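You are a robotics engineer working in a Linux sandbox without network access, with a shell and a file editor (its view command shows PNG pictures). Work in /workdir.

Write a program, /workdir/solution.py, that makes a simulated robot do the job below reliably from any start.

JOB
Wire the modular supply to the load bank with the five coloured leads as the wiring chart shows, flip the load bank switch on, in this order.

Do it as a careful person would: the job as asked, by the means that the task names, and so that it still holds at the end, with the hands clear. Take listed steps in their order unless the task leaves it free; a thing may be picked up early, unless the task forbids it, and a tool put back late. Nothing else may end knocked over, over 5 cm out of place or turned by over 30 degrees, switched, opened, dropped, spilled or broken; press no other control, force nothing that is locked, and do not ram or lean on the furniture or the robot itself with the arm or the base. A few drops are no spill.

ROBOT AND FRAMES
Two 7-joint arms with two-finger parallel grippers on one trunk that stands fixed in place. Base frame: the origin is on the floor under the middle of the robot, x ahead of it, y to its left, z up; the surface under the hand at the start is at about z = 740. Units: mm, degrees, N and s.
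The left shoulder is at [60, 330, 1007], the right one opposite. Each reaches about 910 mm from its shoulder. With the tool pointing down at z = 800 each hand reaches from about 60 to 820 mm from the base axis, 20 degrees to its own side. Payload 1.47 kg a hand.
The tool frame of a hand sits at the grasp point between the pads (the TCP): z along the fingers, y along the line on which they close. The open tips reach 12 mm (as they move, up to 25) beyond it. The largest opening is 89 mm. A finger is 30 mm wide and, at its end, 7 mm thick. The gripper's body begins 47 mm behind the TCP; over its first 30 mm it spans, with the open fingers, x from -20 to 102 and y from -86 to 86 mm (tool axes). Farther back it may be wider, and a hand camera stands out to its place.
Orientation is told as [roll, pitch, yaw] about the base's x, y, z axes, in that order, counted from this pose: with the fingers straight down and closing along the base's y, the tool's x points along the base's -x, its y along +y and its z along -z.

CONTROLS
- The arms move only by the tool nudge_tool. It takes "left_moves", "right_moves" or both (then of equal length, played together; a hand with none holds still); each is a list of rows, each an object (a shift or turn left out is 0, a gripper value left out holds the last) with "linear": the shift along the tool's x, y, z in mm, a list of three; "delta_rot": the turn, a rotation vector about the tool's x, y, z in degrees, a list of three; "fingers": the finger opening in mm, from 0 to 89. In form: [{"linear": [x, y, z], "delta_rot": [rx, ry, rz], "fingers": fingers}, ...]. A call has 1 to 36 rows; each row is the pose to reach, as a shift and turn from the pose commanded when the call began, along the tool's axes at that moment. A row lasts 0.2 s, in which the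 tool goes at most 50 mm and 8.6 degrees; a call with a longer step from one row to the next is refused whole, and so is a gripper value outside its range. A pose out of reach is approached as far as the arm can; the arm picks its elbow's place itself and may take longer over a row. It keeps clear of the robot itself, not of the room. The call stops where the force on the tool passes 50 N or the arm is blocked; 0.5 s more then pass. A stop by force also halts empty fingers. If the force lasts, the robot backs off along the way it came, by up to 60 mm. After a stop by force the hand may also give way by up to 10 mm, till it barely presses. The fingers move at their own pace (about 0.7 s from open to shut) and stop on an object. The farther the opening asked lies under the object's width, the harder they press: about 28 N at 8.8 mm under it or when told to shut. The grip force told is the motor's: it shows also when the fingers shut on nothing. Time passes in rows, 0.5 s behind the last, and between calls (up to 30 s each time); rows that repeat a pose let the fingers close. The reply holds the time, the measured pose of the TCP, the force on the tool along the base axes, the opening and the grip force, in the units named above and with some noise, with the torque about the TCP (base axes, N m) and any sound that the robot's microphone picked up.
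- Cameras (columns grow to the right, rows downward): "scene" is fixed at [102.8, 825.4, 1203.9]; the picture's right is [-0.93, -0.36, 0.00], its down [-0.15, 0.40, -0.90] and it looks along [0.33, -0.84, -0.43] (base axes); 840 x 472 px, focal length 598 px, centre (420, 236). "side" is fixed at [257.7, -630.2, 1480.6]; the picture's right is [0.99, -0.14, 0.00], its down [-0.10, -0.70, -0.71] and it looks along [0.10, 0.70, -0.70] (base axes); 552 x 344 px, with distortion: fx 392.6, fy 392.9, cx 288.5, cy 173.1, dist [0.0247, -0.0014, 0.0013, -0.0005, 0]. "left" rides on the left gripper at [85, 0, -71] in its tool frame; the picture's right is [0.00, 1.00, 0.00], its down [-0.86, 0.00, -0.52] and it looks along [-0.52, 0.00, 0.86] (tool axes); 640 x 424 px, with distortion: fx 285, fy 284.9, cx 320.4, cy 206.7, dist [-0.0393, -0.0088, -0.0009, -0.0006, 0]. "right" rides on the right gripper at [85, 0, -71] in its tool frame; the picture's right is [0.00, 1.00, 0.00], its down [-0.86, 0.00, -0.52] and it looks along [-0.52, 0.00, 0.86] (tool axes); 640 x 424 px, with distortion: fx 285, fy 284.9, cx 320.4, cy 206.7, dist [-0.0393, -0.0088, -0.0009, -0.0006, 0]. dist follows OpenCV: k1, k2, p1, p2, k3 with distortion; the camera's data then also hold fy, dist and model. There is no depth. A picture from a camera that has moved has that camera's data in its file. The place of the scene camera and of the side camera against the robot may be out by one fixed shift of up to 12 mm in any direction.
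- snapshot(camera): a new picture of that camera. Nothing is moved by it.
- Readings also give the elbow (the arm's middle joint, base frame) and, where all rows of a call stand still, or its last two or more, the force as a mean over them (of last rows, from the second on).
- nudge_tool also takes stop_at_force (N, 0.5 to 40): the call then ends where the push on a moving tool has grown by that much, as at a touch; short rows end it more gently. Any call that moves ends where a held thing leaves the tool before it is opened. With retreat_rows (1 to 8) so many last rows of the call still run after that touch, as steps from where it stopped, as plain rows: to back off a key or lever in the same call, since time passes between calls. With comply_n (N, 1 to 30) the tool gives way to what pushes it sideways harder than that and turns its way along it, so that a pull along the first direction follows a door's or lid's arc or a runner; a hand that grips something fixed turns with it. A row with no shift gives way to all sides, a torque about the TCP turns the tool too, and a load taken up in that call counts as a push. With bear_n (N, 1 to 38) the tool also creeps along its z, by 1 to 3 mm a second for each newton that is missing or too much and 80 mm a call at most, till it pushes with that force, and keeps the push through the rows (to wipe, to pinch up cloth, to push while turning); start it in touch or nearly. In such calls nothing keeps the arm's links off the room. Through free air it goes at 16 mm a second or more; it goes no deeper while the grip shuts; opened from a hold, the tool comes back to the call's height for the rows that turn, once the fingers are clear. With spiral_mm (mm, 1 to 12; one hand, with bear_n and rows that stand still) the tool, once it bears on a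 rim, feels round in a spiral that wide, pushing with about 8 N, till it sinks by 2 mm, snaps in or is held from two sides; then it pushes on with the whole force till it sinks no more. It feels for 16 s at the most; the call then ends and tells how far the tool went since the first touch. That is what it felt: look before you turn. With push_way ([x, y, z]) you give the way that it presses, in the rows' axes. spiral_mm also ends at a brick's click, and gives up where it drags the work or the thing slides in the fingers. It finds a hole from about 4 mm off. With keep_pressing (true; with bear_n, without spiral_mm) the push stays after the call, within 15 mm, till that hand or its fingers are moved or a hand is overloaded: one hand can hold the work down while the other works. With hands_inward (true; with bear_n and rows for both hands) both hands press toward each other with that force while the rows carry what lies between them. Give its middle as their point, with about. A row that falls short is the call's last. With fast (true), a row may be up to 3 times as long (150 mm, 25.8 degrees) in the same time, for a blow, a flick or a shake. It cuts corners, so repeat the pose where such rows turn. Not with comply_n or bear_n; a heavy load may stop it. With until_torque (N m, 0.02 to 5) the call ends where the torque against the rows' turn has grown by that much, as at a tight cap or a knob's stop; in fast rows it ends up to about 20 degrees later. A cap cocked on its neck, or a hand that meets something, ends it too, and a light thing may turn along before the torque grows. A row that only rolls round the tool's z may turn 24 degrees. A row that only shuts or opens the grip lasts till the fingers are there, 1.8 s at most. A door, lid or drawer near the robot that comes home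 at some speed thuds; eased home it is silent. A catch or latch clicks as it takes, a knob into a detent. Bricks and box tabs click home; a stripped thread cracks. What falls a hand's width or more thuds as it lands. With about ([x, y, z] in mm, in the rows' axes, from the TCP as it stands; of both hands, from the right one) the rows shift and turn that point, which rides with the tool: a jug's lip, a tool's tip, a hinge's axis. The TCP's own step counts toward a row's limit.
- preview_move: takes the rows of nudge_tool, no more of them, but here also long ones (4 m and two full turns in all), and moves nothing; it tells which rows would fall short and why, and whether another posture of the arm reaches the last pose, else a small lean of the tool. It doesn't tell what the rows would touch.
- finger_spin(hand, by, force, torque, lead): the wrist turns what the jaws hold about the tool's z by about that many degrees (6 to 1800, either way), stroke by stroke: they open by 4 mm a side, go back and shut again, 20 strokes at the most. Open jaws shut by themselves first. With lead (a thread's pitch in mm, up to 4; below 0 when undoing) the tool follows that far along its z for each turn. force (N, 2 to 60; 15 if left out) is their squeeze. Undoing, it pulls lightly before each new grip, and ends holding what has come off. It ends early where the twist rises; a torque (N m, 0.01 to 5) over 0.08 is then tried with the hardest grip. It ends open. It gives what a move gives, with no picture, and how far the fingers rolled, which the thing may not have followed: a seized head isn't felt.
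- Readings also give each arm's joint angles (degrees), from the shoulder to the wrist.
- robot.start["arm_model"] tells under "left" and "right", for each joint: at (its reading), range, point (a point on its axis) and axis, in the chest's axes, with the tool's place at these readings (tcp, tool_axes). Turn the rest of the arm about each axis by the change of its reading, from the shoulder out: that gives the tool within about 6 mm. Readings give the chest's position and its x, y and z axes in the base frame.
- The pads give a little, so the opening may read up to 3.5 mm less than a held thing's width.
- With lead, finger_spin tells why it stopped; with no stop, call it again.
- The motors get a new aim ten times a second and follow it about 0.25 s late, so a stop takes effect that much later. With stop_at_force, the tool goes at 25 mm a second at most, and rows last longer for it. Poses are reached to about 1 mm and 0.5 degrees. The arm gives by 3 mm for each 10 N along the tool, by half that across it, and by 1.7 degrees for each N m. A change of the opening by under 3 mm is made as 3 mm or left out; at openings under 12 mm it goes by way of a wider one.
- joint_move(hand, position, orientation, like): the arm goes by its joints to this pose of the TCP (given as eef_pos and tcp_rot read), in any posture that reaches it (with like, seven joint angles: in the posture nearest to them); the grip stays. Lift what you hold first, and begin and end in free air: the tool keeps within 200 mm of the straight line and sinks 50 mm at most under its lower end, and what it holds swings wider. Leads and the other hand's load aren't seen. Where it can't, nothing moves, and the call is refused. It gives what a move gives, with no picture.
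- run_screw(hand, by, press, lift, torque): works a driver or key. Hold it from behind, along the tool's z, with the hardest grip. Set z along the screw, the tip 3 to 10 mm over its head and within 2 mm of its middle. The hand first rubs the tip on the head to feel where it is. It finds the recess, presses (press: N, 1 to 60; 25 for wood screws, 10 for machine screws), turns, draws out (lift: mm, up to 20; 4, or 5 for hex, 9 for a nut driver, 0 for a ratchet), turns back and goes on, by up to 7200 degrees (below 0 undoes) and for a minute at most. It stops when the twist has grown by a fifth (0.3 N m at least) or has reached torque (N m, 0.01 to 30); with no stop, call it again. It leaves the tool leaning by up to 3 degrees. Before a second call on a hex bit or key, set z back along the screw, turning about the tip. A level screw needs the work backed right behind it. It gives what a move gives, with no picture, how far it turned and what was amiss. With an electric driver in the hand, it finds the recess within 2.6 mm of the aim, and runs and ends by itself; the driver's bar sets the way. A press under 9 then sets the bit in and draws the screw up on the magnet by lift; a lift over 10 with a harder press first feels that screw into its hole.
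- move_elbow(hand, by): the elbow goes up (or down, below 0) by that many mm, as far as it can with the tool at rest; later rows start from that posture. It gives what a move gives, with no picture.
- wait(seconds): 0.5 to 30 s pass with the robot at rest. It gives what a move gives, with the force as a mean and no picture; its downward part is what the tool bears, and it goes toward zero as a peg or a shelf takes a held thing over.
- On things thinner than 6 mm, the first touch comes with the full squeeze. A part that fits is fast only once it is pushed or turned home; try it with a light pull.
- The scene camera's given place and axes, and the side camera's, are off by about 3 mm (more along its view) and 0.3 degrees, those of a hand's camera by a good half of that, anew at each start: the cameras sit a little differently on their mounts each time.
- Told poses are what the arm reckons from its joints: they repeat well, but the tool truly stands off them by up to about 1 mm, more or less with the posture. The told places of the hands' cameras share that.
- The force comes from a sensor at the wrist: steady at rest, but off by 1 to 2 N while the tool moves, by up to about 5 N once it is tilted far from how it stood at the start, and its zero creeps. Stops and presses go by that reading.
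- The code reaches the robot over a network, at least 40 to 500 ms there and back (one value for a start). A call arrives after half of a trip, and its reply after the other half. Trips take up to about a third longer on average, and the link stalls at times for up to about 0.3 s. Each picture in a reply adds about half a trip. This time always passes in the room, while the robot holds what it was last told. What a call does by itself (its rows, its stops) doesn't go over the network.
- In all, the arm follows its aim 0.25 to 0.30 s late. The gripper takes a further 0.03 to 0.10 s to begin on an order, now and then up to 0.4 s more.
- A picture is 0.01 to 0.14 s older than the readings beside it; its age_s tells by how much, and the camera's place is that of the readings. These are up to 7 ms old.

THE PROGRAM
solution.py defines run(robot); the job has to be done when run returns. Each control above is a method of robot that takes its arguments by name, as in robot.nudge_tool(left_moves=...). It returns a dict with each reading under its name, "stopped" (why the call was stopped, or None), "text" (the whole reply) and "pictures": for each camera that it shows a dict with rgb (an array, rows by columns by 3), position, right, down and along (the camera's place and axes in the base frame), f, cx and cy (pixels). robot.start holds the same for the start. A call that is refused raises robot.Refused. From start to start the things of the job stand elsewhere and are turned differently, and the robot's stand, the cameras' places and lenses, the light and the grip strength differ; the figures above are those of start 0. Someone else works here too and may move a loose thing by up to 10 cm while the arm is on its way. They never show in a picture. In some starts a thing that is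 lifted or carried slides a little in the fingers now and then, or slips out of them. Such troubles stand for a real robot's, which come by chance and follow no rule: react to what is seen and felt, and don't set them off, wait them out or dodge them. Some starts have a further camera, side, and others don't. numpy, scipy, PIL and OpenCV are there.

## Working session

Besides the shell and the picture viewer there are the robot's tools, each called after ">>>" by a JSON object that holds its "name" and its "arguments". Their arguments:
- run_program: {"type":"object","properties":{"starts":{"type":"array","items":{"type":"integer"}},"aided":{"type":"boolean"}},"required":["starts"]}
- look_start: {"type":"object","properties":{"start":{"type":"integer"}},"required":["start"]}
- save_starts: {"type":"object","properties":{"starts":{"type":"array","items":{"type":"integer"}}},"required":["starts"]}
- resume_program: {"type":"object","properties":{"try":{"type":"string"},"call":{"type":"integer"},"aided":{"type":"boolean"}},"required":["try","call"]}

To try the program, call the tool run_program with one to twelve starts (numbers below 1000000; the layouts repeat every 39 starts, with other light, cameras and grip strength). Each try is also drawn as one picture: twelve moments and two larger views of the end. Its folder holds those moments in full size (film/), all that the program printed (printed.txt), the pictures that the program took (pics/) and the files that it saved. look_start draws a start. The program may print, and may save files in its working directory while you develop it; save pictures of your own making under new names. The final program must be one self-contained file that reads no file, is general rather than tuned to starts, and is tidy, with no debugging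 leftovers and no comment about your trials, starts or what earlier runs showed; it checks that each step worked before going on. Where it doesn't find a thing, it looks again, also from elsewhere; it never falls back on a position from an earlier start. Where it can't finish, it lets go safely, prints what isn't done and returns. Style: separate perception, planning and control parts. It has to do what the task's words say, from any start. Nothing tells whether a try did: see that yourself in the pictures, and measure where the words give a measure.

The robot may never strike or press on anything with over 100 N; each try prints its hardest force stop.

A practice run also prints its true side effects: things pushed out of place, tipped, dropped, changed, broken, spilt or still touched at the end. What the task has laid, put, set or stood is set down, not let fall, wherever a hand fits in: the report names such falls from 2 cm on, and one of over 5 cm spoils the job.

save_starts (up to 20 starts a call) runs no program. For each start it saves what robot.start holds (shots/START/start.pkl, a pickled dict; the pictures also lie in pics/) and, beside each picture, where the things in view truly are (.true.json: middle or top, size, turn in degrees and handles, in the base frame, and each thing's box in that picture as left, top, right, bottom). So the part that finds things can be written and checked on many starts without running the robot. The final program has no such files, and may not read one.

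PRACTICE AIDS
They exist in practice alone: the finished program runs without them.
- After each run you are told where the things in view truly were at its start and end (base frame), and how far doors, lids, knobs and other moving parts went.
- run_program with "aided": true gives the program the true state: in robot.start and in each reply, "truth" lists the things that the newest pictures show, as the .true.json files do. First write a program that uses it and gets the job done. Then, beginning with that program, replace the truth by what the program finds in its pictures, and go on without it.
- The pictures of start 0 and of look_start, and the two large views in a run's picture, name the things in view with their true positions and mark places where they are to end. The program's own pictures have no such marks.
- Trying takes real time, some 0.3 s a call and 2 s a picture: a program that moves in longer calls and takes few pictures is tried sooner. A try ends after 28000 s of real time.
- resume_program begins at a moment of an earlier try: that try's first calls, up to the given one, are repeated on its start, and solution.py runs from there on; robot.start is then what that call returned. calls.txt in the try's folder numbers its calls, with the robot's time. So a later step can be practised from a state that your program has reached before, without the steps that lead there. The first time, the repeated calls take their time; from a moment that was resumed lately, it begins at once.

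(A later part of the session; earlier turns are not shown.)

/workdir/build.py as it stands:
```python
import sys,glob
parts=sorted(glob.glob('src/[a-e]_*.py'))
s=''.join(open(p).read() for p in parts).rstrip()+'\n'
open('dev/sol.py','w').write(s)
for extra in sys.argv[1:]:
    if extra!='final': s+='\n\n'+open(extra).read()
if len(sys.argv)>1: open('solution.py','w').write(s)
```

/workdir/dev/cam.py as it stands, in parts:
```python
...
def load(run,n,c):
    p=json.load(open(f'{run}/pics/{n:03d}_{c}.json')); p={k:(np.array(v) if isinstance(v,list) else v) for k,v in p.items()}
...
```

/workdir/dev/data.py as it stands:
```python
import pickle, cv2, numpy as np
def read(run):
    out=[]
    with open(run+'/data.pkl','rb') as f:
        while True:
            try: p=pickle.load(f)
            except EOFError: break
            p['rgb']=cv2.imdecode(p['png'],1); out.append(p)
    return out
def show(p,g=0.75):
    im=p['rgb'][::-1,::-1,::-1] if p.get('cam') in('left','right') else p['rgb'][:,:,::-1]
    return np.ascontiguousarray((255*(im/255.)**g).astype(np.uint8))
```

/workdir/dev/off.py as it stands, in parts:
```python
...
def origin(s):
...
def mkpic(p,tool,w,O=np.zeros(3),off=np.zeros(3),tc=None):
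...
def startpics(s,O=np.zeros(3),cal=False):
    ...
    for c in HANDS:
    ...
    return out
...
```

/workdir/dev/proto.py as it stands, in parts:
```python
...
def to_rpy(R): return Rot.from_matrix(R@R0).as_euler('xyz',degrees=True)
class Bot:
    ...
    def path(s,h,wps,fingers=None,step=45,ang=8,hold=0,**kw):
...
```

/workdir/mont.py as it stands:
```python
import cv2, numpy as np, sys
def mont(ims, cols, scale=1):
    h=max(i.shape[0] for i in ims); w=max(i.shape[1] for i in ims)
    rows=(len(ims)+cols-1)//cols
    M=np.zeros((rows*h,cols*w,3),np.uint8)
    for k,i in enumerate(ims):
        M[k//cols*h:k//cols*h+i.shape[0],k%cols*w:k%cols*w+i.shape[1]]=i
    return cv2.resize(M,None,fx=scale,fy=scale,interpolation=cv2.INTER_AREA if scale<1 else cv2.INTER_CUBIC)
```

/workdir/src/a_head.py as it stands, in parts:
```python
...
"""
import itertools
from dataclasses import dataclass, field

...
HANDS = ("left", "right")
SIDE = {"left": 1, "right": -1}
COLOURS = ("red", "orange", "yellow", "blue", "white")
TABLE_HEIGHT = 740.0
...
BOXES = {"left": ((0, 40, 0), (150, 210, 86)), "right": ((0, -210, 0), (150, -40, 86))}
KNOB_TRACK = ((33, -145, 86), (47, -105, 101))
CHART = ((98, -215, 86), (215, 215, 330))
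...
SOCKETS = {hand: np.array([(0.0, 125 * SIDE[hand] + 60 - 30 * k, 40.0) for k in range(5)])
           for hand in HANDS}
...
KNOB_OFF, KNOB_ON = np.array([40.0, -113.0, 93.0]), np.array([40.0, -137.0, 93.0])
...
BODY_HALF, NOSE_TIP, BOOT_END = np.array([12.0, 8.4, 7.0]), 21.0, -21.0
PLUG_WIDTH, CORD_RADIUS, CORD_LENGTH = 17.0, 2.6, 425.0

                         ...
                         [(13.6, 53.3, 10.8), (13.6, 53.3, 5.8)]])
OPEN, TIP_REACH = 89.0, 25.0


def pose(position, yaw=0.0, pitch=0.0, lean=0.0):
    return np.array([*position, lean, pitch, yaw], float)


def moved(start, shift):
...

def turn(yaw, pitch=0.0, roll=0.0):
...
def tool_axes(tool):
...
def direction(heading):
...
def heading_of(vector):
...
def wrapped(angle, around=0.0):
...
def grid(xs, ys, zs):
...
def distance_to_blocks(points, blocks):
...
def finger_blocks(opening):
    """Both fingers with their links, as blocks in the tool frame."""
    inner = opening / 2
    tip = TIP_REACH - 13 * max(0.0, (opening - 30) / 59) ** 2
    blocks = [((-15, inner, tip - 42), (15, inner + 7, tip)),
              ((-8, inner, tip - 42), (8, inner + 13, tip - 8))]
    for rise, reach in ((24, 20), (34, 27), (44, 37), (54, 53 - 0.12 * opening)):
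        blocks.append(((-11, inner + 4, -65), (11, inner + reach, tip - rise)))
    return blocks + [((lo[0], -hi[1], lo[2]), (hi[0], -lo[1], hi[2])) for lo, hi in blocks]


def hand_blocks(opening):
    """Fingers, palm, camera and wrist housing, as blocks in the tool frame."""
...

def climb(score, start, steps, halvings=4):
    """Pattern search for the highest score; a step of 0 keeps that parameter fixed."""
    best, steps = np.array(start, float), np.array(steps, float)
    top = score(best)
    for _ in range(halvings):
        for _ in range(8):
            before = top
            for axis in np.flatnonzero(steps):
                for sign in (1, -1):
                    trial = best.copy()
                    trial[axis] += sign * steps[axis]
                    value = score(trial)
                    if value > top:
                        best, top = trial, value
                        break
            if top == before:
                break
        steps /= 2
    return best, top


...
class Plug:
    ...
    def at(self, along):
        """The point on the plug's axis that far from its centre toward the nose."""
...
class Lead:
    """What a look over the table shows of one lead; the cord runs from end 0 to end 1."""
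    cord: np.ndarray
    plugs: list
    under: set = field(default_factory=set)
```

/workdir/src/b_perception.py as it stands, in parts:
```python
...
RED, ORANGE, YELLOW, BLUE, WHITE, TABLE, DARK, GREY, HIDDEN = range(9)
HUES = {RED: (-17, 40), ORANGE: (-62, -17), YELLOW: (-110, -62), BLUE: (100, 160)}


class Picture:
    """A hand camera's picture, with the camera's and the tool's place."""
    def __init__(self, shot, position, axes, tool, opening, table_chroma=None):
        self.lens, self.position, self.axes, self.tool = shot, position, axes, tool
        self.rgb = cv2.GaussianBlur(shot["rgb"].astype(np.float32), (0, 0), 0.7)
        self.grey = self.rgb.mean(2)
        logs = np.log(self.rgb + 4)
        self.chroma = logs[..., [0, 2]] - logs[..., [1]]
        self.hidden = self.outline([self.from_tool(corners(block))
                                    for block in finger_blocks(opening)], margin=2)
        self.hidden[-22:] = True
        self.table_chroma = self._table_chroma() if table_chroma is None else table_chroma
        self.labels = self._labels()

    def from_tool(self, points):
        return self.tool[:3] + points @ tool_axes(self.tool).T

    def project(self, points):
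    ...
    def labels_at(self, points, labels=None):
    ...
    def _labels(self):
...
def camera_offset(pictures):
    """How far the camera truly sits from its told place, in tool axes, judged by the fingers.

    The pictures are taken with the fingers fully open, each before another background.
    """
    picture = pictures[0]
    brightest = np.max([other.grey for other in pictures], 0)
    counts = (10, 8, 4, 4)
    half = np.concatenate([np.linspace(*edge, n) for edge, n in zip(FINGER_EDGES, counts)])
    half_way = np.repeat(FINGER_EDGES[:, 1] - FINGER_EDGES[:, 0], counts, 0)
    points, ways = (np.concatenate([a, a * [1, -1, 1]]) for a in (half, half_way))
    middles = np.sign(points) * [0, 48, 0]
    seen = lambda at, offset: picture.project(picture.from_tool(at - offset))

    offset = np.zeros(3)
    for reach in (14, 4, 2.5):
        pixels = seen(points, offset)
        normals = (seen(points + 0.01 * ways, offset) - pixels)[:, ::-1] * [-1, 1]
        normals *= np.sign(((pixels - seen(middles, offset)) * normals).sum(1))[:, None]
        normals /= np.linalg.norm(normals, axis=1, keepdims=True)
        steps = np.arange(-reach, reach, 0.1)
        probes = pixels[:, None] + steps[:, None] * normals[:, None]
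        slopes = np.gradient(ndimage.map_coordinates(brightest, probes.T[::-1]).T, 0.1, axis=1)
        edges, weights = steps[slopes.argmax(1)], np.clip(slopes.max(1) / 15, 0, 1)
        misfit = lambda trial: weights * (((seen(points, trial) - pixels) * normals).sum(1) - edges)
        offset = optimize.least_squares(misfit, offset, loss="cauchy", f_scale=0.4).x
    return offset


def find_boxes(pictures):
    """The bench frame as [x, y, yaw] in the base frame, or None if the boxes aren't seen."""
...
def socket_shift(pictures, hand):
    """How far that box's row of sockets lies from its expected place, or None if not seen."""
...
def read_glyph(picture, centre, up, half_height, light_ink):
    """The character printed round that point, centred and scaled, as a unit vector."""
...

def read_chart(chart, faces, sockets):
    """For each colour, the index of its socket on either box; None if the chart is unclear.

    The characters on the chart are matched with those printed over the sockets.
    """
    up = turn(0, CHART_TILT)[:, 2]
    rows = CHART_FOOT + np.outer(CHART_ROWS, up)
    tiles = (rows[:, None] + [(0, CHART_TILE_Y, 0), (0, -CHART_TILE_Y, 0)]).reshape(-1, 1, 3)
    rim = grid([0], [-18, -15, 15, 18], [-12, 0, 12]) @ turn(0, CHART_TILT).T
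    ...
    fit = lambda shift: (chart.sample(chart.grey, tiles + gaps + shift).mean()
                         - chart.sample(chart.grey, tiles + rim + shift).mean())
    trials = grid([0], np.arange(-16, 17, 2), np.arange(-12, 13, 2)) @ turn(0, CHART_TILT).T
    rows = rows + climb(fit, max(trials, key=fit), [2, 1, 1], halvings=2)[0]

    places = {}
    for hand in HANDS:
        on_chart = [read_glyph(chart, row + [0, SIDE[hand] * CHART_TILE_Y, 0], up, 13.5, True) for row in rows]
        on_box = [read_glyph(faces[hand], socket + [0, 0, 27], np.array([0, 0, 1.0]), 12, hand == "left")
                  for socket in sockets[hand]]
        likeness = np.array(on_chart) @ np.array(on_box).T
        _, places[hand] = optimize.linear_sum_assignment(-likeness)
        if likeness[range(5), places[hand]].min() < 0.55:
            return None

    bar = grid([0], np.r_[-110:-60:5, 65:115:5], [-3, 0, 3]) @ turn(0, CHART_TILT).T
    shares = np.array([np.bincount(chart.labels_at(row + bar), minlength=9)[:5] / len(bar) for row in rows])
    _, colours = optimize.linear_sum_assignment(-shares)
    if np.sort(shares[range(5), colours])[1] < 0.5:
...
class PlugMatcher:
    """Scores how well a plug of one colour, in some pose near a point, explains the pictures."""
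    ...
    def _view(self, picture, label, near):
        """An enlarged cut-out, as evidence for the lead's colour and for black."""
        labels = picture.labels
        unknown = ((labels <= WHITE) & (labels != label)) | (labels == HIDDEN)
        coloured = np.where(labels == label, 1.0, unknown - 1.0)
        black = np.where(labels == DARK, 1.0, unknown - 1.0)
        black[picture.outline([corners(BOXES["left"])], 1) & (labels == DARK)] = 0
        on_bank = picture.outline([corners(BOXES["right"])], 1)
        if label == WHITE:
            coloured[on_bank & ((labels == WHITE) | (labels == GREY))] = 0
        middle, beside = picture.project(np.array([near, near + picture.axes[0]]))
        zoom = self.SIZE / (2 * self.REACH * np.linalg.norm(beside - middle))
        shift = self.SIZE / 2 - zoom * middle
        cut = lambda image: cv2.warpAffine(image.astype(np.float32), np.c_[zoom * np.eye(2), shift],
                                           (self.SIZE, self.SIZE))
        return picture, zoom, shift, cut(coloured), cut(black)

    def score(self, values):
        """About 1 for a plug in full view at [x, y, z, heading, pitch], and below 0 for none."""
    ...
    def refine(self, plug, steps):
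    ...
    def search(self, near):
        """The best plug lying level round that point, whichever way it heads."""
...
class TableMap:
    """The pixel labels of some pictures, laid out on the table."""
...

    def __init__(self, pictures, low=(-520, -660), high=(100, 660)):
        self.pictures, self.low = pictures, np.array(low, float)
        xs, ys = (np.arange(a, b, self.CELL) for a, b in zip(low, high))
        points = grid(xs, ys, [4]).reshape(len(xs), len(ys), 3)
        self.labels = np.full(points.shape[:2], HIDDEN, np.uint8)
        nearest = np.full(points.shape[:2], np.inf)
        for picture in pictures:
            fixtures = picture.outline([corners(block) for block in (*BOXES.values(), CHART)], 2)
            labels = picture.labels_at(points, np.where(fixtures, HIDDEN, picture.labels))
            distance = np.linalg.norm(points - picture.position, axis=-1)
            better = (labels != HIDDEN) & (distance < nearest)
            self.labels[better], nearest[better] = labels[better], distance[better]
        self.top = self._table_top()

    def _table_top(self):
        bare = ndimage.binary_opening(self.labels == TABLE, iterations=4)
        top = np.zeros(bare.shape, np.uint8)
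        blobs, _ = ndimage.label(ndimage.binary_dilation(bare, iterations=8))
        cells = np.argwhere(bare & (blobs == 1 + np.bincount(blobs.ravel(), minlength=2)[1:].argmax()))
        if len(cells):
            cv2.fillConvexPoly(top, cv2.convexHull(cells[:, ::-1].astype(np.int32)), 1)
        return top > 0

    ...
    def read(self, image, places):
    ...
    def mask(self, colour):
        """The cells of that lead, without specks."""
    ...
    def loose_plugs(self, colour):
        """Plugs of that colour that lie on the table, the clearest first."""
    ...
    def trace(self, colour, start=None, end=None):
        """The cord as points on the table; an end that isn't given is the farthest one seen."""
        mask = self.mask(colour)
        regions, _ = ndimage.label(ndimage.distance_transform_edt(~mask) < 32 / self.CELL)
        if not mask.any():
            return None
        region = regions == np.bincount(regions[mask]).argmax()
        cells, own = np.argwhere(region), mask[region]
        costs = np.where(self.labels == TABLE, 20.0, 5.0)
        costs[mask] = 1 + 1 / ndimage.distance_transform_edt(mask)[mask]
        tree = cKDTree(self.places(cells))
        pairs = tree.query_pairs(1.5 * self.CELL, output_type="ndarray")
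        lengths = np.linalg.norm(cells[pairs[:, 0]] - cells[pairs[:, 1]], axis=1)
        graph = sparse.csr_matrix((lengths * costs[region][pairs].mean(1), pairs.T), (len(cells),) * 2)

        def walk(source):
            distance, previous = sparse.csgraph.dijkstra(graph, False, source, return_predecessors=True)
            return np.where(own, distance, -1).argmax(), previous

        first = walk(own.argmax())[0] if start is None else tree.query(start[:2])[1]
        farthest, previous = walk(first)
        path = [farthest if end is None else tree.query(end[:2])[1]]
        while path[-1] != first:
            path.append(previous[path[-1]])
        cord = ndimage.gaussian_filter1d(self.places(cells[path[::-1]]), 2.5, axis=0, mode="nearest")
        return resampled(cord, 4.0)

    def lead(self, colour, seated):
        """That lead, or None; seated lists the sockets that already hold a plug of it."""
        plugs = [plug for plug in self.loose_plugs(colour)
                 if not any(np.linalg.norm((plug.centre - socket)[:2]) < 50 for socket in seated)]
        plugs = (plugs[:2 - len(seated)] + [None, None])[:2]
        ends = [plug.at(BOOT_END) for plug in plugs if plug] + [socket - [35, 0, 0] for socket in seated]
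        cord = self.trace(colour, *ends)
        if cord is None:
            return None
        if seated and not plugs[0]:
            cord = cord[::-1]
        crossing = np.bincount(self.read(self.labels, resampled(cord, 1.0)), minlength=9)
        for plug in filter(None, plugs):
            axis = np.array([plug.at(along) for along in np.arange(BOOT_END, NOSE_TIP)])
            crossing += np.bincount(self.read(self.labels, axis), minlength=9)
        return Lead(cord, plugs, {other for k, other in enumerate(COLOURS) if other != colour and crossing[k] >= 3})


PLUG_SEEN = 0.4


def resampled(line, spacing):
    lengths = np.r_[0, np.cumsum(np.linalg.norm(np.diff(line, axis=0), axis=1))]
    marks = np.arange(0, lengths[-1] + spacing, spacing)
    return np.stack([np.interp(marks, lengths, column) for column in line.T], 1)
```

View /workdir/v/a.png

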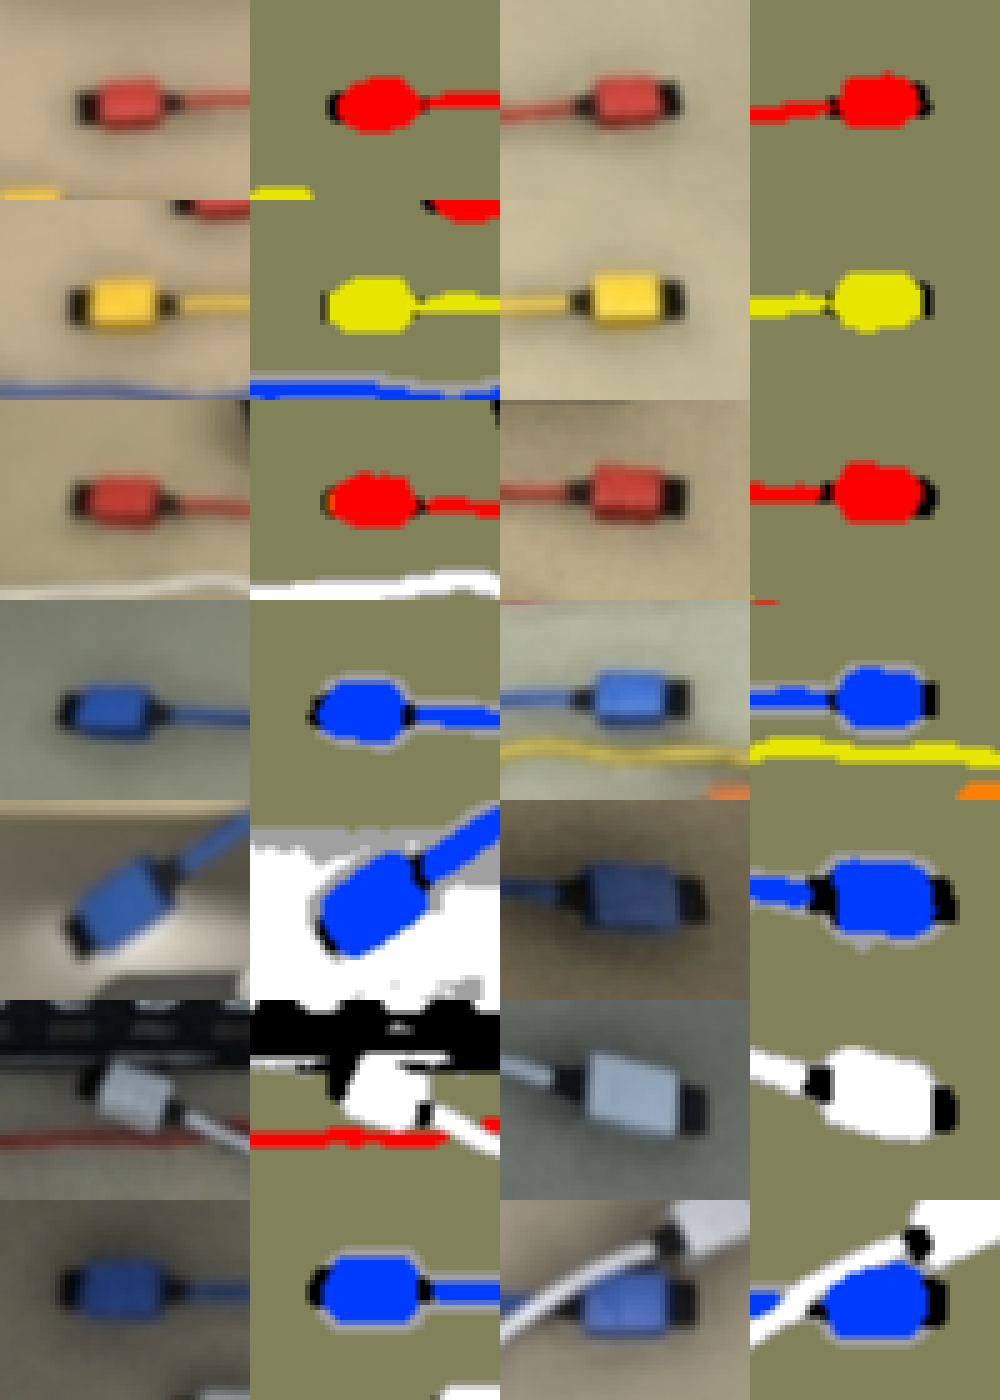

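```bash
cd /workdir && python3 - <<'E'
import re
p='src/b_perception.py'; s=open(p).read()
s=s.replace("""        self.labels = self._labels()
""","""        self.labels = self._labels()
        value = self.rgb.max(2) + 1
        self.dimness = np.clip((0.65 - value / cv2.dilate(value, np.ones((7, 7)))) / 0.2, -1, 1)
""")
s=s.replace("""        black = np.where(labels == DARK, 1.0, unknown - 1.0)
""","""        black = np.where(labels == DARK, 1.0, np.where(unknown, 0.0, picture.dimness))
""")
s=s.replace("""        bare = ndimage.binary_opening(self.labels == TABLE, iterations=4)
        top = np.zeros(bare.shape, np.uint8)
        blobs, _ = ndimage.label(ndimage.binary_dilation(bare, iterations=8))
        cells = np.argwhere(bare & (blobs == 1 + np.bincount(blobs.ravel(), minlength=2)[1:].argmax()))
""","""        blobs, _ = ndimage.label(ndimage.binary_opening(self.labels == TABLE, iterations=4))
        cells = np.argwhere((blobs > 0) & (np.bincount(blobs.ravel())[blobs] > 3000))
        top = np.zeros(blobs.shape, np.uint8)
""")
a=s.index("        crossing = np.bincount(self.read(self.labels, resampled(cord, 1.0))"); b=s.index("PLUG_SEEN = 0.4")
s=s[:a]+'''        return Lead(cord, plugs)

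    def lies_on(self, leads):
        """Pairs (upper, lower) of colours: where two leads cross, the upper one stays in view."""
        lines = {}
        for colour, lead in leads.items():
            bodies = [np.linspace(plug.at(-12), plug.at(12), 25)[:, :2] for plug in lead.plugs if plug]
            line = np.concatenate([resampled(lead.cord, 1.0), *bodies])
            lines[colour] = line, self.read(self.labels, line) == COLOURS.index(colour)
        shown = {}
        for a, b in itertools.permutations(lines, 2):
            close = cKDTree(lines[b][0]).query(lines[a][0])[0] < 4
            if close.any():
                shown[a, b] = lines[a][1][close].mean()
        return {(a, b) for a, b in shown if shown[a, b] > shown[b, a] + 0.1}


'''+s[b:]
open(p,'w').write(s)
p='src/a_head.py'; s=open(p).read()
s=s.replace("    under: set = field(default_factory=set)\n","").replace("dataclass, field","dataclass")
open(p,'w').write(s)
E
python3 build.py; cat > t1.py <<'E'
import sys; sys.path.insert(0,'dev')
from off import *
ims=[]; err=[]
for s in range(39):
    O=origin(s)
    P=startpics(s,O,True); m=TableMap(P); L={c:m.lead(c,[]) for c in COLOURS}; t2=time.time()
    T=[t for c in('scene','left','right') for t in json.load(open(f'shots/{s}/pics/000_{c}.true.json'))['things']]
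    msg=''
    for c,l in L.items():
        for p in l.plugs:
            if p is None: msg+=f' {c}:none'; continue
            t=min([t for t in T if t['name']==c+' lead plug'],key=lambda t:np.linalg.norm(t['centre']-O-p.centre))
            e=p.centre+O-t['centre']; a=wrapped(p.heading-t['yaw']-90); err.append([*e,a,p.score])
            if np.linalg.norm(e[:2])>5 or abs(a)>12 or p.score<.55: msg+=f' {c}:{e}/{a:.0f}/{p.score:.2f}'
    print(s,' '.join(a[0]+'>'+b[0] for a,b in m.lies_on(L)),msg)
err=np.array(err); np.set_printoptions(precision=2); print(np.percentile(err,[1,10,50,90,99],axis=0))
E
python3 t1.py
cat > t2.py <<'E'
import sys; sys.path.insert(0,'dev')
from off import *
from data import read
from proto import to_rpy
np.set_printoptions(precision=2)
for run,s in(('007_start0',0),('007_start9',9)):
    D=read('runs/'+run); O=origin(s)
    def mk(p,off=np.zeros(3),tc=None):
        h=p['cam']; r=to_rpy(p['pose'][h][1]); return mkpic(p,[*p['pose'][h][0],*r],p['width'][h],O,off,tc)
    off={};tc={};faces={};sock={}
    for h in HANDS:
        Q=[mk(p) for p in D[:7] if p['cam']==h and p['tag'] in('over','chart','face_hi')]
        off[h]=camera_offset(Q); tc[h]=Q[-1].table_chroma
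        F=[mk(p,off[h],tc[h]) for p in D[:7] if p['cam']==h and p['tag'] in('face','face_hi')]
        sh=socket_shift(F,h); print(run,h,'off',off[h],'shift',sh,'uncal',socket_shift([mk(p) for p in D[:7] if p['cam']==h and p['tag'] in('face','face_hi')],h),tc[h])
        faces[h]=F[0]; sock[h]=SOCKETS[h]+sh
    print(read_chart(mk(D[0],off['left'],tc['left']),faces,sock))
    for i,p in enumerate(D):
        if p['tag']=='top':
            h=p['cam']; A=[mk(q,off[h],tc[h]) for q in(p,D[i+1])]
            t=min([t for t in D[i+1]['truth'] if 'plug' in t['name']],key=lambda t:np.linalg.norm((t['centre']-D[i+1]['pose'][h][0])[:2]))
            X=t['centre']-O; c=t['name'].split()[0]; n=X+[3,-3,0]; n[2]=7
            a=PlugMatcher(A[:1],c,n).search(n); b=PlugMatcher(A,c,a.centre).refine(a,[1,1,2,3,4])
            print(i,h,c,'z',X[2],t['tilt'],'|',a.centre-X,round(wrapped(a.heading-t['yaw']-90),1),round(a.score,2),'|',b.centre-X,round(wrapped(b.heading-t['yaw']-90),1),b.pitch,round(b.score,2))
E
python3 t2.py
```

```text
0 b>r  orange:none
1  
2 r>b w>o 
3 y>b w>o 
4 b>o o>w 
5  
6  
7 r>w y>r 
8  
9 r>y y>b w>o 
10 b>w r>y r>b o>w y>b 
11 b>w 
12  
13 b>w y>r r>b y>b y>o 
14  
15 w>r w>y  orange:[-1.1  0.9  0. ]/176/0.64 orange:none
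16 r>b  orange:none
17  
18 r>b b>y 
19 r>y w>b 
20 o>w o>b b>w 
21 r>b b>y 
22 w>o 
23 y>b w>b w>y 
24  
25 w>b y>r 
26   blue:[-5.   1.1  0. ]/-0/0.98
27 w>b y>w w>o  blue:none
28 y>w 
29  
30 r>b 
31 o>b 
32 r>y r>b y>b 
33 w>r w>y 
34 y>b y>r 
35   orange:none
36 r>b y>r 
37 y>r 
38 w>y 
[[-3.65 -2.96 -3.   -2.08  0.72]
 [-2.19 -1.79  0.   -1.    0.9 ]
 [-0.75 -0.44  0.    0.    1.01]
 [ 0.85  0.81  0.    1.5   1.09]
 [ 2.38  1.62  0.    3.    1.16]]
007_start0 left off [-0.82 -1.05 -0.74] shift [-0.57 -0.48  0.73] uncal [-1.35  0.58 -0.06] [ 0.01 -0.12]
007_start0 right off [-0.9   0.33 -2.06] shift [ 0.53 -0.24 -1.24] uncal [-0.19 -0.58 -3.3 ] [ 0.03 -0.13]
{'red': {'left': 0, 'right': 2}, 'yellow': {'left': 1, 'right': 0}, 'blue': {'left': 2, 'right': 4}, 'white': {'left': 3, 'right': 1}, 'orange': {'left': 4, 'right': 3}}
7 right yellow z 7.0 90 | [-0.44 -1.56  0.  ] 0.0 1.03 | [-0.31 -1.56  0.  ] 0.0 -0.5 0.94
12 left yellow z 7.0 90 | [ 0.25 -1.56  0.  ] 0.5 1.01 | [ 0.12 -1.44  0.  ] 0.5 1.5 0.96
18 right red z 7.0 90 | [-0.25 -0.81  0.  ] 1.0 1.0 | [-0.25 -0.81  0.  ] 0.2 0.5 0.92
26 left red z 7.0 90 | [ 0.44 -1.94  0.  ] 0.0 0.98 | [ 0.44 -1.81  1.  ] 0.4 0.0 0.93
34 right blue z 7.0 90 | [-0.44 -1.    0.  ] -1.0 1.02 | [-0.31 -1.    0.  ] -0.6 -0.5 0.94
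42 left blue z 7.0 90 | [-0.44 -1.56  0.  ] 0.5 1.02 | [-0.44 -1.56  0.  ] 0.5 0.0 0.96
50 right white z 7.0 90 | [-0.06 -1.38  0.  ] 0.0 1.03 | [ 0.19 -1.38  0.  ] -0.8 -0.5 0.95
58 left white z 7.0 90 | [ 0.25 -1.    0.  ] -1.0 1.02 | [-0.12 -1.    0.  ] -0.2 -1.0 0.95
64 right orange z 7.0 90 | [ 0.44 -1.    0.  ] 0.0 0.98 | [ 0.56 -1.    0.  ] 0.0 0.0 0.94
72 left orange z 7.0 90 | [-0.5  -1.88  0.  ] -1.0 0.98 | [-0.5 -2.   0. ] -1.0 -1.0 0.94
007_start9 left off [-0.44 -0.32 -0.99] shift [-0.72  1.02 -0.92] uncal [-1.11  1.34 -1.87] [ 0.06 -0.23]
007_start9 right off [ 0.75 -1.99  1.96] shift [ 0.3  -0.16 -1.78] uncal [ 1.14  1.83 -0.09] [ 0.07 -0.22]
{'red': {'left': 0, 'right': 2}, 'yellow': {'left': 1, 'right': 0}, 'blue': {'left': 2, 'right': 4}, 'white': {'left': 3, 'right': 1}, 'orange': {'left': 4, 'right': 3}}
7 right red z 7.0 90 | [-1.56  2.12  0.  ] 1.0 1.0 | [-1.81  2.12  0.  ] 0.6 -1.0 0.89
15 left red z 10.0 89 | [ 0.25  0.81 -3.  ] -2.5 0.91 | [ 0.    0.81 -1.  ] -1.0 -5.5 0.87
20 right yellow z 7.0 90 | [-1.31  1.69  0.  ] 1.0 0.8 | [-1.56  1.69 -0.5 ] 0.2 1.0 0.77
25 left yellow z 7.0 90 | [-0.06 -0.06  0.  ] 1.0 1.0 | [ 0.19  0.44 -2.5 ] 0.2 -3.0 0.95
33 right blue z 7.0 90 | [-1.75  1.56  0.  ] 0.0 1.01 | [-1.75  1.94 -0.5 ] 0.0 1.5 0.91
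38 left blue z 7.0 90 | [ 0.06 -0.62  0.  ] 0.0 0.99 | [ 0.06 -0.62  0.  ] 0.0 -1.0 0.93
46 right white z 7.0 90 | [-1.38  2.25  0.  ] -1.0 1.03 | [-1.12  2.75  0.  ] -1.0 1.0 0.94
54 left white z 7.0 90 | [-0.62 -0.06  0.  ] -1.0 1.01 | [-0.5  -0.56  0.  ] -1.0 2.0 0.94
62 right orange z 7.0 90 | [-1.38  2.44  0.  ] -0.5 1.01 | [-1.    2.44  0.  ] -0.5 -0.5 0.9
70 left orange z 7.0 90 | [-1.    0.44  0.  ] -1.0 0.98 | [-0.88  0.56 -1.5 ] -1.0 0.0 0.93
```

```bash
cd /workdir && grep -h -o "stopped in row.*" runs/00[4-7]*/printed.txt | cut -c1-330 | sed -E 's/[0-9]+/N/g' | sort | uniq -c | sort -rn | head; grep -h "heard" runs/007_start0/printed.txt | head -3 | cut -c150-600; sed -n 1,8p runs/007_start0/calls.txt | cut -c1-200
python3 - <<'E'
import sys; sys.path.insert(0,'dev')
from off import *
from data import read
from proto import to_rpy
D=read('runs/007_start0'); O=origin(0); ims=[]
for i in(5,12,14,21,15):
    p=D[i]; h=p['cam']; P=mkpic(p,[*p['pose'][h][0],*to_rpy(p['pose'][h][1])],p['width'][h],O)
    im=(255*(p['rgb'][:,:,::-1]/255.)**.6).astype(np.uint8).copy()
    c,_=cv2.findContours(P.hidden.astype(np.uint8),cv2.RETR_LIST,cv2.CHAIN_APPROX_NONE); cv2.drawContours(im,c,-1,(0,255,0),1); ims.append(im[200:][::-1,::-1])
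cv2.imwrite('v/a.png',mont(ims,2,1.2))
E
```

```text
      7 stopped in row N (right hand): it sank and bears again, or is held from two sides; the commanded pose is now the measured one']
      7 stopped in row N (left hand): it sank and bears again, or is held from two sides; the commanded pose is now the measured one']
      2 stopped in row N (right hand): the force on the tool changed by as much as was asked; the commanded pose now lies on the row's line, as far along as the tool got"]
      2 stopped in row N (left hand): the held thing left the tool; the commanded pose is now the measured one']
      1 stopped in row N (right hand): the force on the tool changed by as much as was asked; the commanded pose now lies on the row's line, as far along as the tool got []
      1 stopped in row N (left hand): the force on the tool changed by as much as was asked; the commanded pose now lies on the row's line, as far along as the tool got"]
      1 stopped in row N (left hand): the force on the tool changed by as much as was asked; the commanded pose now lies on the row's line, as far along as the tool got []
nce the first touch: [7.3, -0.2, 0.7]', 'heard: snap', 'stopped in row 3 (right hand): it sank and bears again, or is held from two sides; the commanded pose is now the measured one']
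he first touch: [7.2, -0.1, 0.7]', 'heard: snap', 'stopped in row 3 (left hand): it sank and bears again, or is held from two sides; the commanded pose is now the measured one']
 since the first touch: [7.3, 0.0, 0.8]', 'heard: snap', 'stopped in row 3 (right hand): it sank and bears again, or is held from two sides; the commanded pose is now the measured one']
1 1.3 s nudge_tool
2 3.3 s nudge_tool
3 3.4 s snapshot
4 5.5 s nudge_tool
5 6.8 s nudge_tool
6 6.9 s snapshot
7 8.3 s nudge_tool
8 8.5 s snapshot
```

View /workdir/v/a.png

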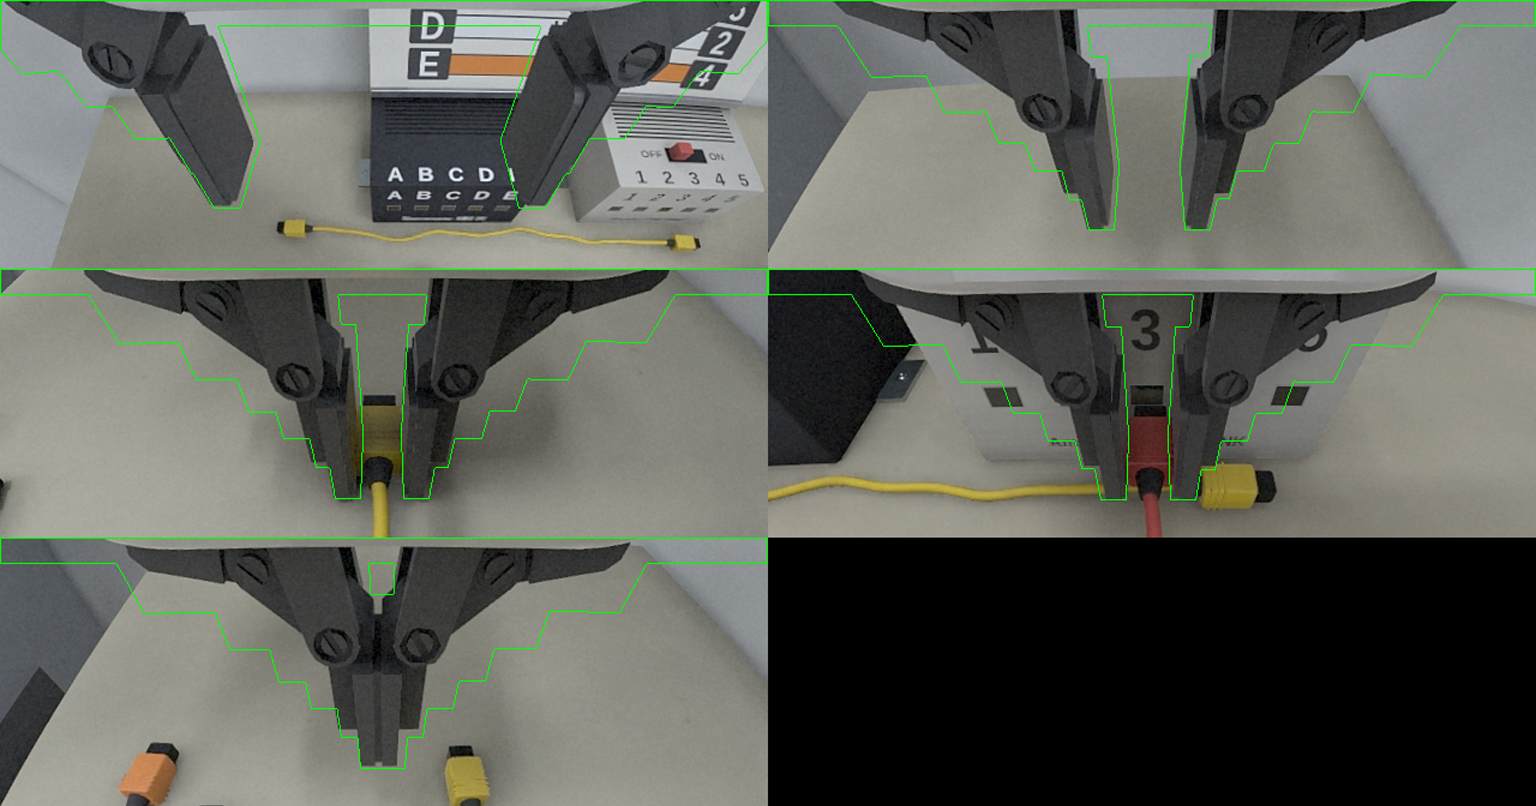

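```bash
cd /workdir && python3 - <<'E'
p='src/a_head.py'; s=open(p).read()
s=s.replace("((24, 20), (34, 27), (44, 37), (54, 53 - 0.12 * opening))","((31, 19), (41, 28), (49, 39), (57, 53 - 0.12 * opening))")
s=s.replace("import itertools\n","import functools\nimport itertools\n")
s=s.replace('''def climb(''','''def resampled(line, spacing):
    lengths = np.r_[0, np.cumsum(np.linalg.norm(np.diff(line, axis=0), axis=1))]
    marks = np.arange(0, lengths[-1] + spacing, spacing)
    return np.stack([np.interp(marks, lengths, column) for column in line.T], 1)


def climb(''')
s=s.replace("PLUG_WIDTH, CORD_RADIUS, CORD_LENGTH = 17.0, 2.6, 425.0","CORD_RADIUS, CORD_LENGTH, CORD_STEP = 2.6, 425.0, 4.0")
open(p,'w').write(s)
p='src/b_perception.py'; s=open(p).read()
a=s.index("PLUG_SEEN = 0.4"); s=s[:a].rstrip()+'\n\n'
s=s.replace("BLUE: (100, 160)}\n","BLUE: (100, 160)}\nPLUG_SEEN = 0.45\n").replace("resampled(cord, 4.0)","resampled(cord, CORD_STEP)")
s=s.replace("""        misfit = lambda trial: weights * (((seen(points, trial) - pixels) * normals).sum(1) - edges)
        offset = optimize.least_squares(misfit, offset, loss="cauchy", f_scale=0.4).x
""","""        # The fourth unknown is the bias that blur gives to all edges alike.
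        misfit = lambda v: weights * (((seen(points, v[:3]) - pixels) * normals).sum(1) + v[3] - edges)
        offset = optimize.least_squares(misfit, [*offset, 0], loss="cauchy", f_scale=0.4).x[:3]
""")
s+='''
def plug_in_view(picture, colour, near):
    """The plug of that colour that lies nearest that point in a close picture, or None."""
    local = TableMap([picture], near[:2] - 120, near[:2] + 120, whole=False)
    plugs = [plug for plug in local.loose_plugs(colour) if np.linalg.norm(plug.centre - near) < 45]
    return (plugs[0] if plugs else None), local


def cord_in_view(picture, colour, near):
    """A point of that cord close to near and the cord's heading there, or None."""
    local = TableMap([picture], near[:2] - 60, near[:2] + 60, whole=False)
    places = local.places(np.argwhere(local.mask(colour)))
    gaps = np.linalg.norm(places - near[:2], axis=1)
    if len(places) == 0 or gaps.min() > 15:
        return None
    piece = places[np.linalg.norm(places - places[gaps.argmin()], axis=1) < 16]
    return piece.mean(0), heading_of(np.linalg.svd(piece - piece.mean(0))[2][0])


def plug_in_hand(picture, colour, back):
    """The held plug, if its centre is still about that far ahead of the TCP; else None."""
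    expected = picture.from_tool(np.array([-back, 0, GRIP_RISE]))
    matcher = PlugMatcher([picture], colour, expected, parts=(1, 2, 3))
    rise = max(np.arange(-16, 17, 2), key=lambda dz: matcher.score(np.array([*expected + [0, 0, dz], picture.tool[5], 0])))
    plug = matcher.refine(Plug(expected + [0, 0, rise], picture.tool[5]), [0, 0, 1, 0, 0])
    return plug if plug.score > 0.3 else None


def seat_gap(picture, colour, socket):
    """How far that plug stands out of its seat in that socket; None if it isn't in it."""
    home = socket - [BODY_HALF[0], 0, 0]
    matcher = PlugMatcher([picture], colour, home, parts=(1, 2))
    gap = max(np.arange(-3, 12), key=lambda gap: matcher.score(np.array([*home - [gap, 0, 0], 0, 0])))
    plug = matcher.refine(Plug(home - [gap, 0, 0], 0), [0.5, 1, 0, 0, 0])
    return (home[0] - plug.centre[0], plug.score) if plug.score > 0.1 else None


def knob_place(picture):
    """Where the switch's red knob stands on its track, or None."""
    top = grid([-4, 0, 4], np.arange(-5, 6), [6])
    places = np.linspace(KNOB_OFF + [0, 10, 0], KNOB_ON - [0, 10, 0], 45)
    redness = (picture.labels_at(places[:, None] + top) == RED).mean(1)
    return places[redness > 0.9 * redness.max()].mean(0) if redness.max() > 0.6 else None

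'''
s=s.replace("def __init__(self, pictures, low=(-520, -660), high=(100, 660)):","def __init__(self, pictures, low=(-520, -660), high=(100, 660), whole=True):")
s=s.replace("        self.top = self._table_top()\n","        self.top = self._table_top() if whole else np.ones(self.labels.shape, bool)\n")
open(p,'w').write(s)
p='src/a_head.py'; s=open(p).read()
s=s.replace("OPEN, TIP_REACH = 89.0, 25.0\n","""OPEN, TIP_REACH = 89.0, 25.0

# A plug is held by its upper half, so that the fingers pass between plugs already seated:
# the TCP is then this far behind its centre and above its axis.
GRIP_BACK, GRIP_RISE = 7.0, 24.3
""")
open(p,'w').write(s)
E
cat > src/c_planning.py <<'E'

# ======================================================================================
# Planning
# ======================================================================================

# A READY grasp can put the plug straight in; the others serve to bring it to a better place.
READY, BODY, CORD = "ready", "body", "cord"
PLUG_OPENING, CORD_OPENING = 26.0, 18.0
CARRY_HEIGHT, TRAVEL_HEIGHT = 84.0, 135.0
HANDS_APART = 320.0


@dataclass
class End:
    """A loose end of a lead, with the hand that is to plug it in."""
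    colour: str
    hand: str
    cord: np.ndarray
    plug: Plug = None
    anchor: np.ndarray = None

    @property
    def place(self):
        return self.plug.centre if self.plug else np.array([*self.cord[0], BODY_HALF[2]])


@dataclass
class Grasp:
    end: End
    kind: str
    hand: str
    tool: np.ndarray
    cost: float
    along: float

    @property
    def opening(self):
        return CORD_OPENING if self.kind == CORD else PLUG_OPENING

    def backed_off(self, distance):
        return moved(self.tool, -distance * tool_axes(self.tool)[:, 2])


@functools.cache
def hand_points(opening):
    spread = lambda low, high: np.linspace(low, high, int((high - low) // 14) + 2)
    return np.concatenate([grid(*map(spread, low, high)) for low, high in hand_blocks(opening)])


def clearance(tool, opening=PLUG_OPENING):
    """How far the hand stays from the boxes, the switch and the chart in that pose."""
    points = tool[:3] + hand_points(opening) @ tool_axes(tool).T
    return distance_to_blocks(points, (*BOXES.values(), KNOB_TRACK, CHART)).min()


def wrist_yaw(hand, heading):
    """The yaw at which that hand's wrist reaches that heading, or None."""
    yaw = wrapped(heading, around=SIDE[hand] * 120)
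    return yaw if -15 <= SIDE[hand] * yaw <= 250 else None


def body_grip(plug, yaw, back=GRIP_BACK, lean=0.0):
    """The tool's pose for holding that plug; a leaning hand keeps its lower tip off the table."""
    tool = pose(plug.at(-back), yaw, lean=lean)
    rise = GRIP_RISE + (1.3 if abs(lean) > 14 else 0)
    return moved(tool, -rise * tool_axes(tool)[:, 2])


def under_fingers(table, tool, inner, outer):
    """The labels of the table between these distances from the middle, under either finger."""
    across = np.arange(inner, outer, 1.5)
    patch = grid(np.arange(-17, 18, 2), np.r_[-across, across], [TIP_REACH])
    return table.read(table.labels, tool[:3] + patch @ tool_axes(tool).T)


def is_thing(labels):
    return (labels <= WHITE) | (labels == DARK)


def body_grasps(end, table):
    plug, own = end.plug, COLOURS.index(end.colour)
    if plug is None or plug.centre[2] < 2:
        return
    for reverse, lean, back in itertools.product((0, 180), (0, -10, 10, -18, 18), (GRIP_BACK, 18, -4, -16)):
        yaw = wrist_yaw(end.hand, plug.heading + reverse)
        if yaw is None or clearance(tool := body_grip(plug, yaw, back, lean)) < 3:
            continue
        ready = not reverse and not lean and back == GRIP_BACK
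        on_top = under_fingers(table, tool, 0.7, 7)
        cost = (0 if ready else 1.2 + 0.01 * abs(lean) + 0.01 * abs(back - GRIP_BACK))
        cost += 2.0 * is_thing(under_fingers(table, tool, 12, 21)).mean()
        if plug.centre[2] < 10:
            body = np.array([plug.at(along) for along in np.arange(-11, 12) if abs(along + back) < 17])
            on_top = table.read(table.labels, body[:, None] + np.outer([-5, 0, 5], direction(plug.heading + 90)))
            cost += min(2.5, 20 * ((on_top <= WHITE) & (on_top != own)).mean())
        yield Grasp(end, READY if ready else BODY, end.hand, tool, cost, back)


def cord_grasps(end, table):
    cord, own = end.cord, COLOURS.index(end.colour)
    for index in range(6, min(len(cord) - 4, 70), 2):
        along, piece = index * CORD_STEP, cord[index - 4:index + 5]
        if end.anchor is not None and np.linalg.norm(cord[index] - end.anchor[:2]) < 130:
            break
        hand = end.hand if SIDE[end.hand] * cord[index, 1] > -60 else HANDS[end.hand == "left"]
        heading = heading_of(piece[0] - piece[-1])
        yaws = [yaw for yaw in (wrist_yaw(hand, heading), wrist_yaw(hand, heading + 180)) if yaw is not None]
        for yaw in yaws:
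            tool = pose((*cord[index], TIP_REACH), yaw)
            if clearance(tool, CORD_OPENING) < 4 or not table.read(table.top, tool[:3] - [15, 0, 0]):
                continue
            between = under_fingers(table, tool, 0.7, 7)
            cost = 1.6 + 0.004 * along + 0.002 * abs(abs(yaw) - 90)
            cost += 12 * is_thing(under_fingers(table, tool, 7, 19)).mean()
            cost += 12 * (is_thing(between) & (between != own)).mean()
            cost += 2 * (table.read(table.labels, piece) != own).mean()
            yield Grasp(end, CORD, hand, tool, cost, along)


def best_grasp(grasps, failures):
    """The cheapest grasp; each failure of a like one at the same place counts against it."""
    def cost(grasp):
        return grasp.cost + sum(1.5 if failed.kind == grasp.kind else 0.3 for failed in failures
                                if failed.end.colour == grasp.end.colour
                                and np.linalg.norm(failed.tool[:3] - grasp.tool[:3]) < 14)
    return min(grasps, key=cost, default=None)


def awkwardness(end, plug, table):
    """How hard it would be to take that end's plug if it lay like this."""
    yaw = wrist_yaw(end.hand, plug.heading)
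    tool = body_grip(plug, plug.heading)
    around = plug.centre + grid(np.arange(-36, 33, 4), np.arange(-28, 29, 4), [0]) @ turn(plug.heading).T
    labels = table.read(table.labels, around)
    margin = plug.centre + grid([-45, 45], [-45, 45], [0])
    return (2.0 * (yaw is None) + np.clip((14 - clearance(tool)) / 10, 0, None) ** 0.5 * 2
            + 12 * ((labels <= WHITE) & (labels != COLOURS.index(end.colour))).mean()
            + 8 * (~table.read(table.top, margin)).mean()
            + max(0, plug.centre[0] + 30) / 50 + max(0, -SIDE[end.hand] * plug.centre[1]) / 60
            + max(0, abs(plug.centre[1]) - 400) / 60)


def resting_place(end, plug, table):
    """A clear place near by to lay a held plug, with a heading that suits its hand."""
    natural = wrapped(SIDE[end.hand] * 70 - plug.heading)
    headings = {plug.heading, plug.heading + np.clip(natural, -60, 60)}
    far_end = end.cord[-1] if end.anchor is None else end.anchor[:2]
    span = max(CORD_LENGTH - 20, np.linalg.norm(plug.centre[:2] - far_end))

    def cost(other):
        stretch = max(0, np.linalg.norm(other.centre[:2] - far_end) - span)
        return (awkwardness(end, other, table) + np.linalg.norm(other.centre - plug.centre) / 120
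                + stretch / (60 if end.anchor is None else 3) + abs(other.heading - plug.heading) / 150)

    shifts = grid(np.arange(-120, 121, 15), np.arange(-90, 91, 30), [0])
    return min((Plug(np.array([*plug.centre[:2], BODY_HALF[2]]) + shift, heading)
                for shift in shifts for heading in headings), key=cost)


def tow_shift(grasp, table):
    """The pull on a held cord that brings its plug to the best place, as it trails behind."""
    end = grasp.end
    trailing = end.cord[:int(grasp.along / CORD_STEP) + 1][::-1]
    tip = trailing[-1] + 21 * (trailing[-1] - trailing[-4]) / np.linalg.norm(trailing[-1] - trailing[-4])
    line = resampled(np.vstack([trailing, end.plug.centre[:2] if end.plug else tip]), 1.0)
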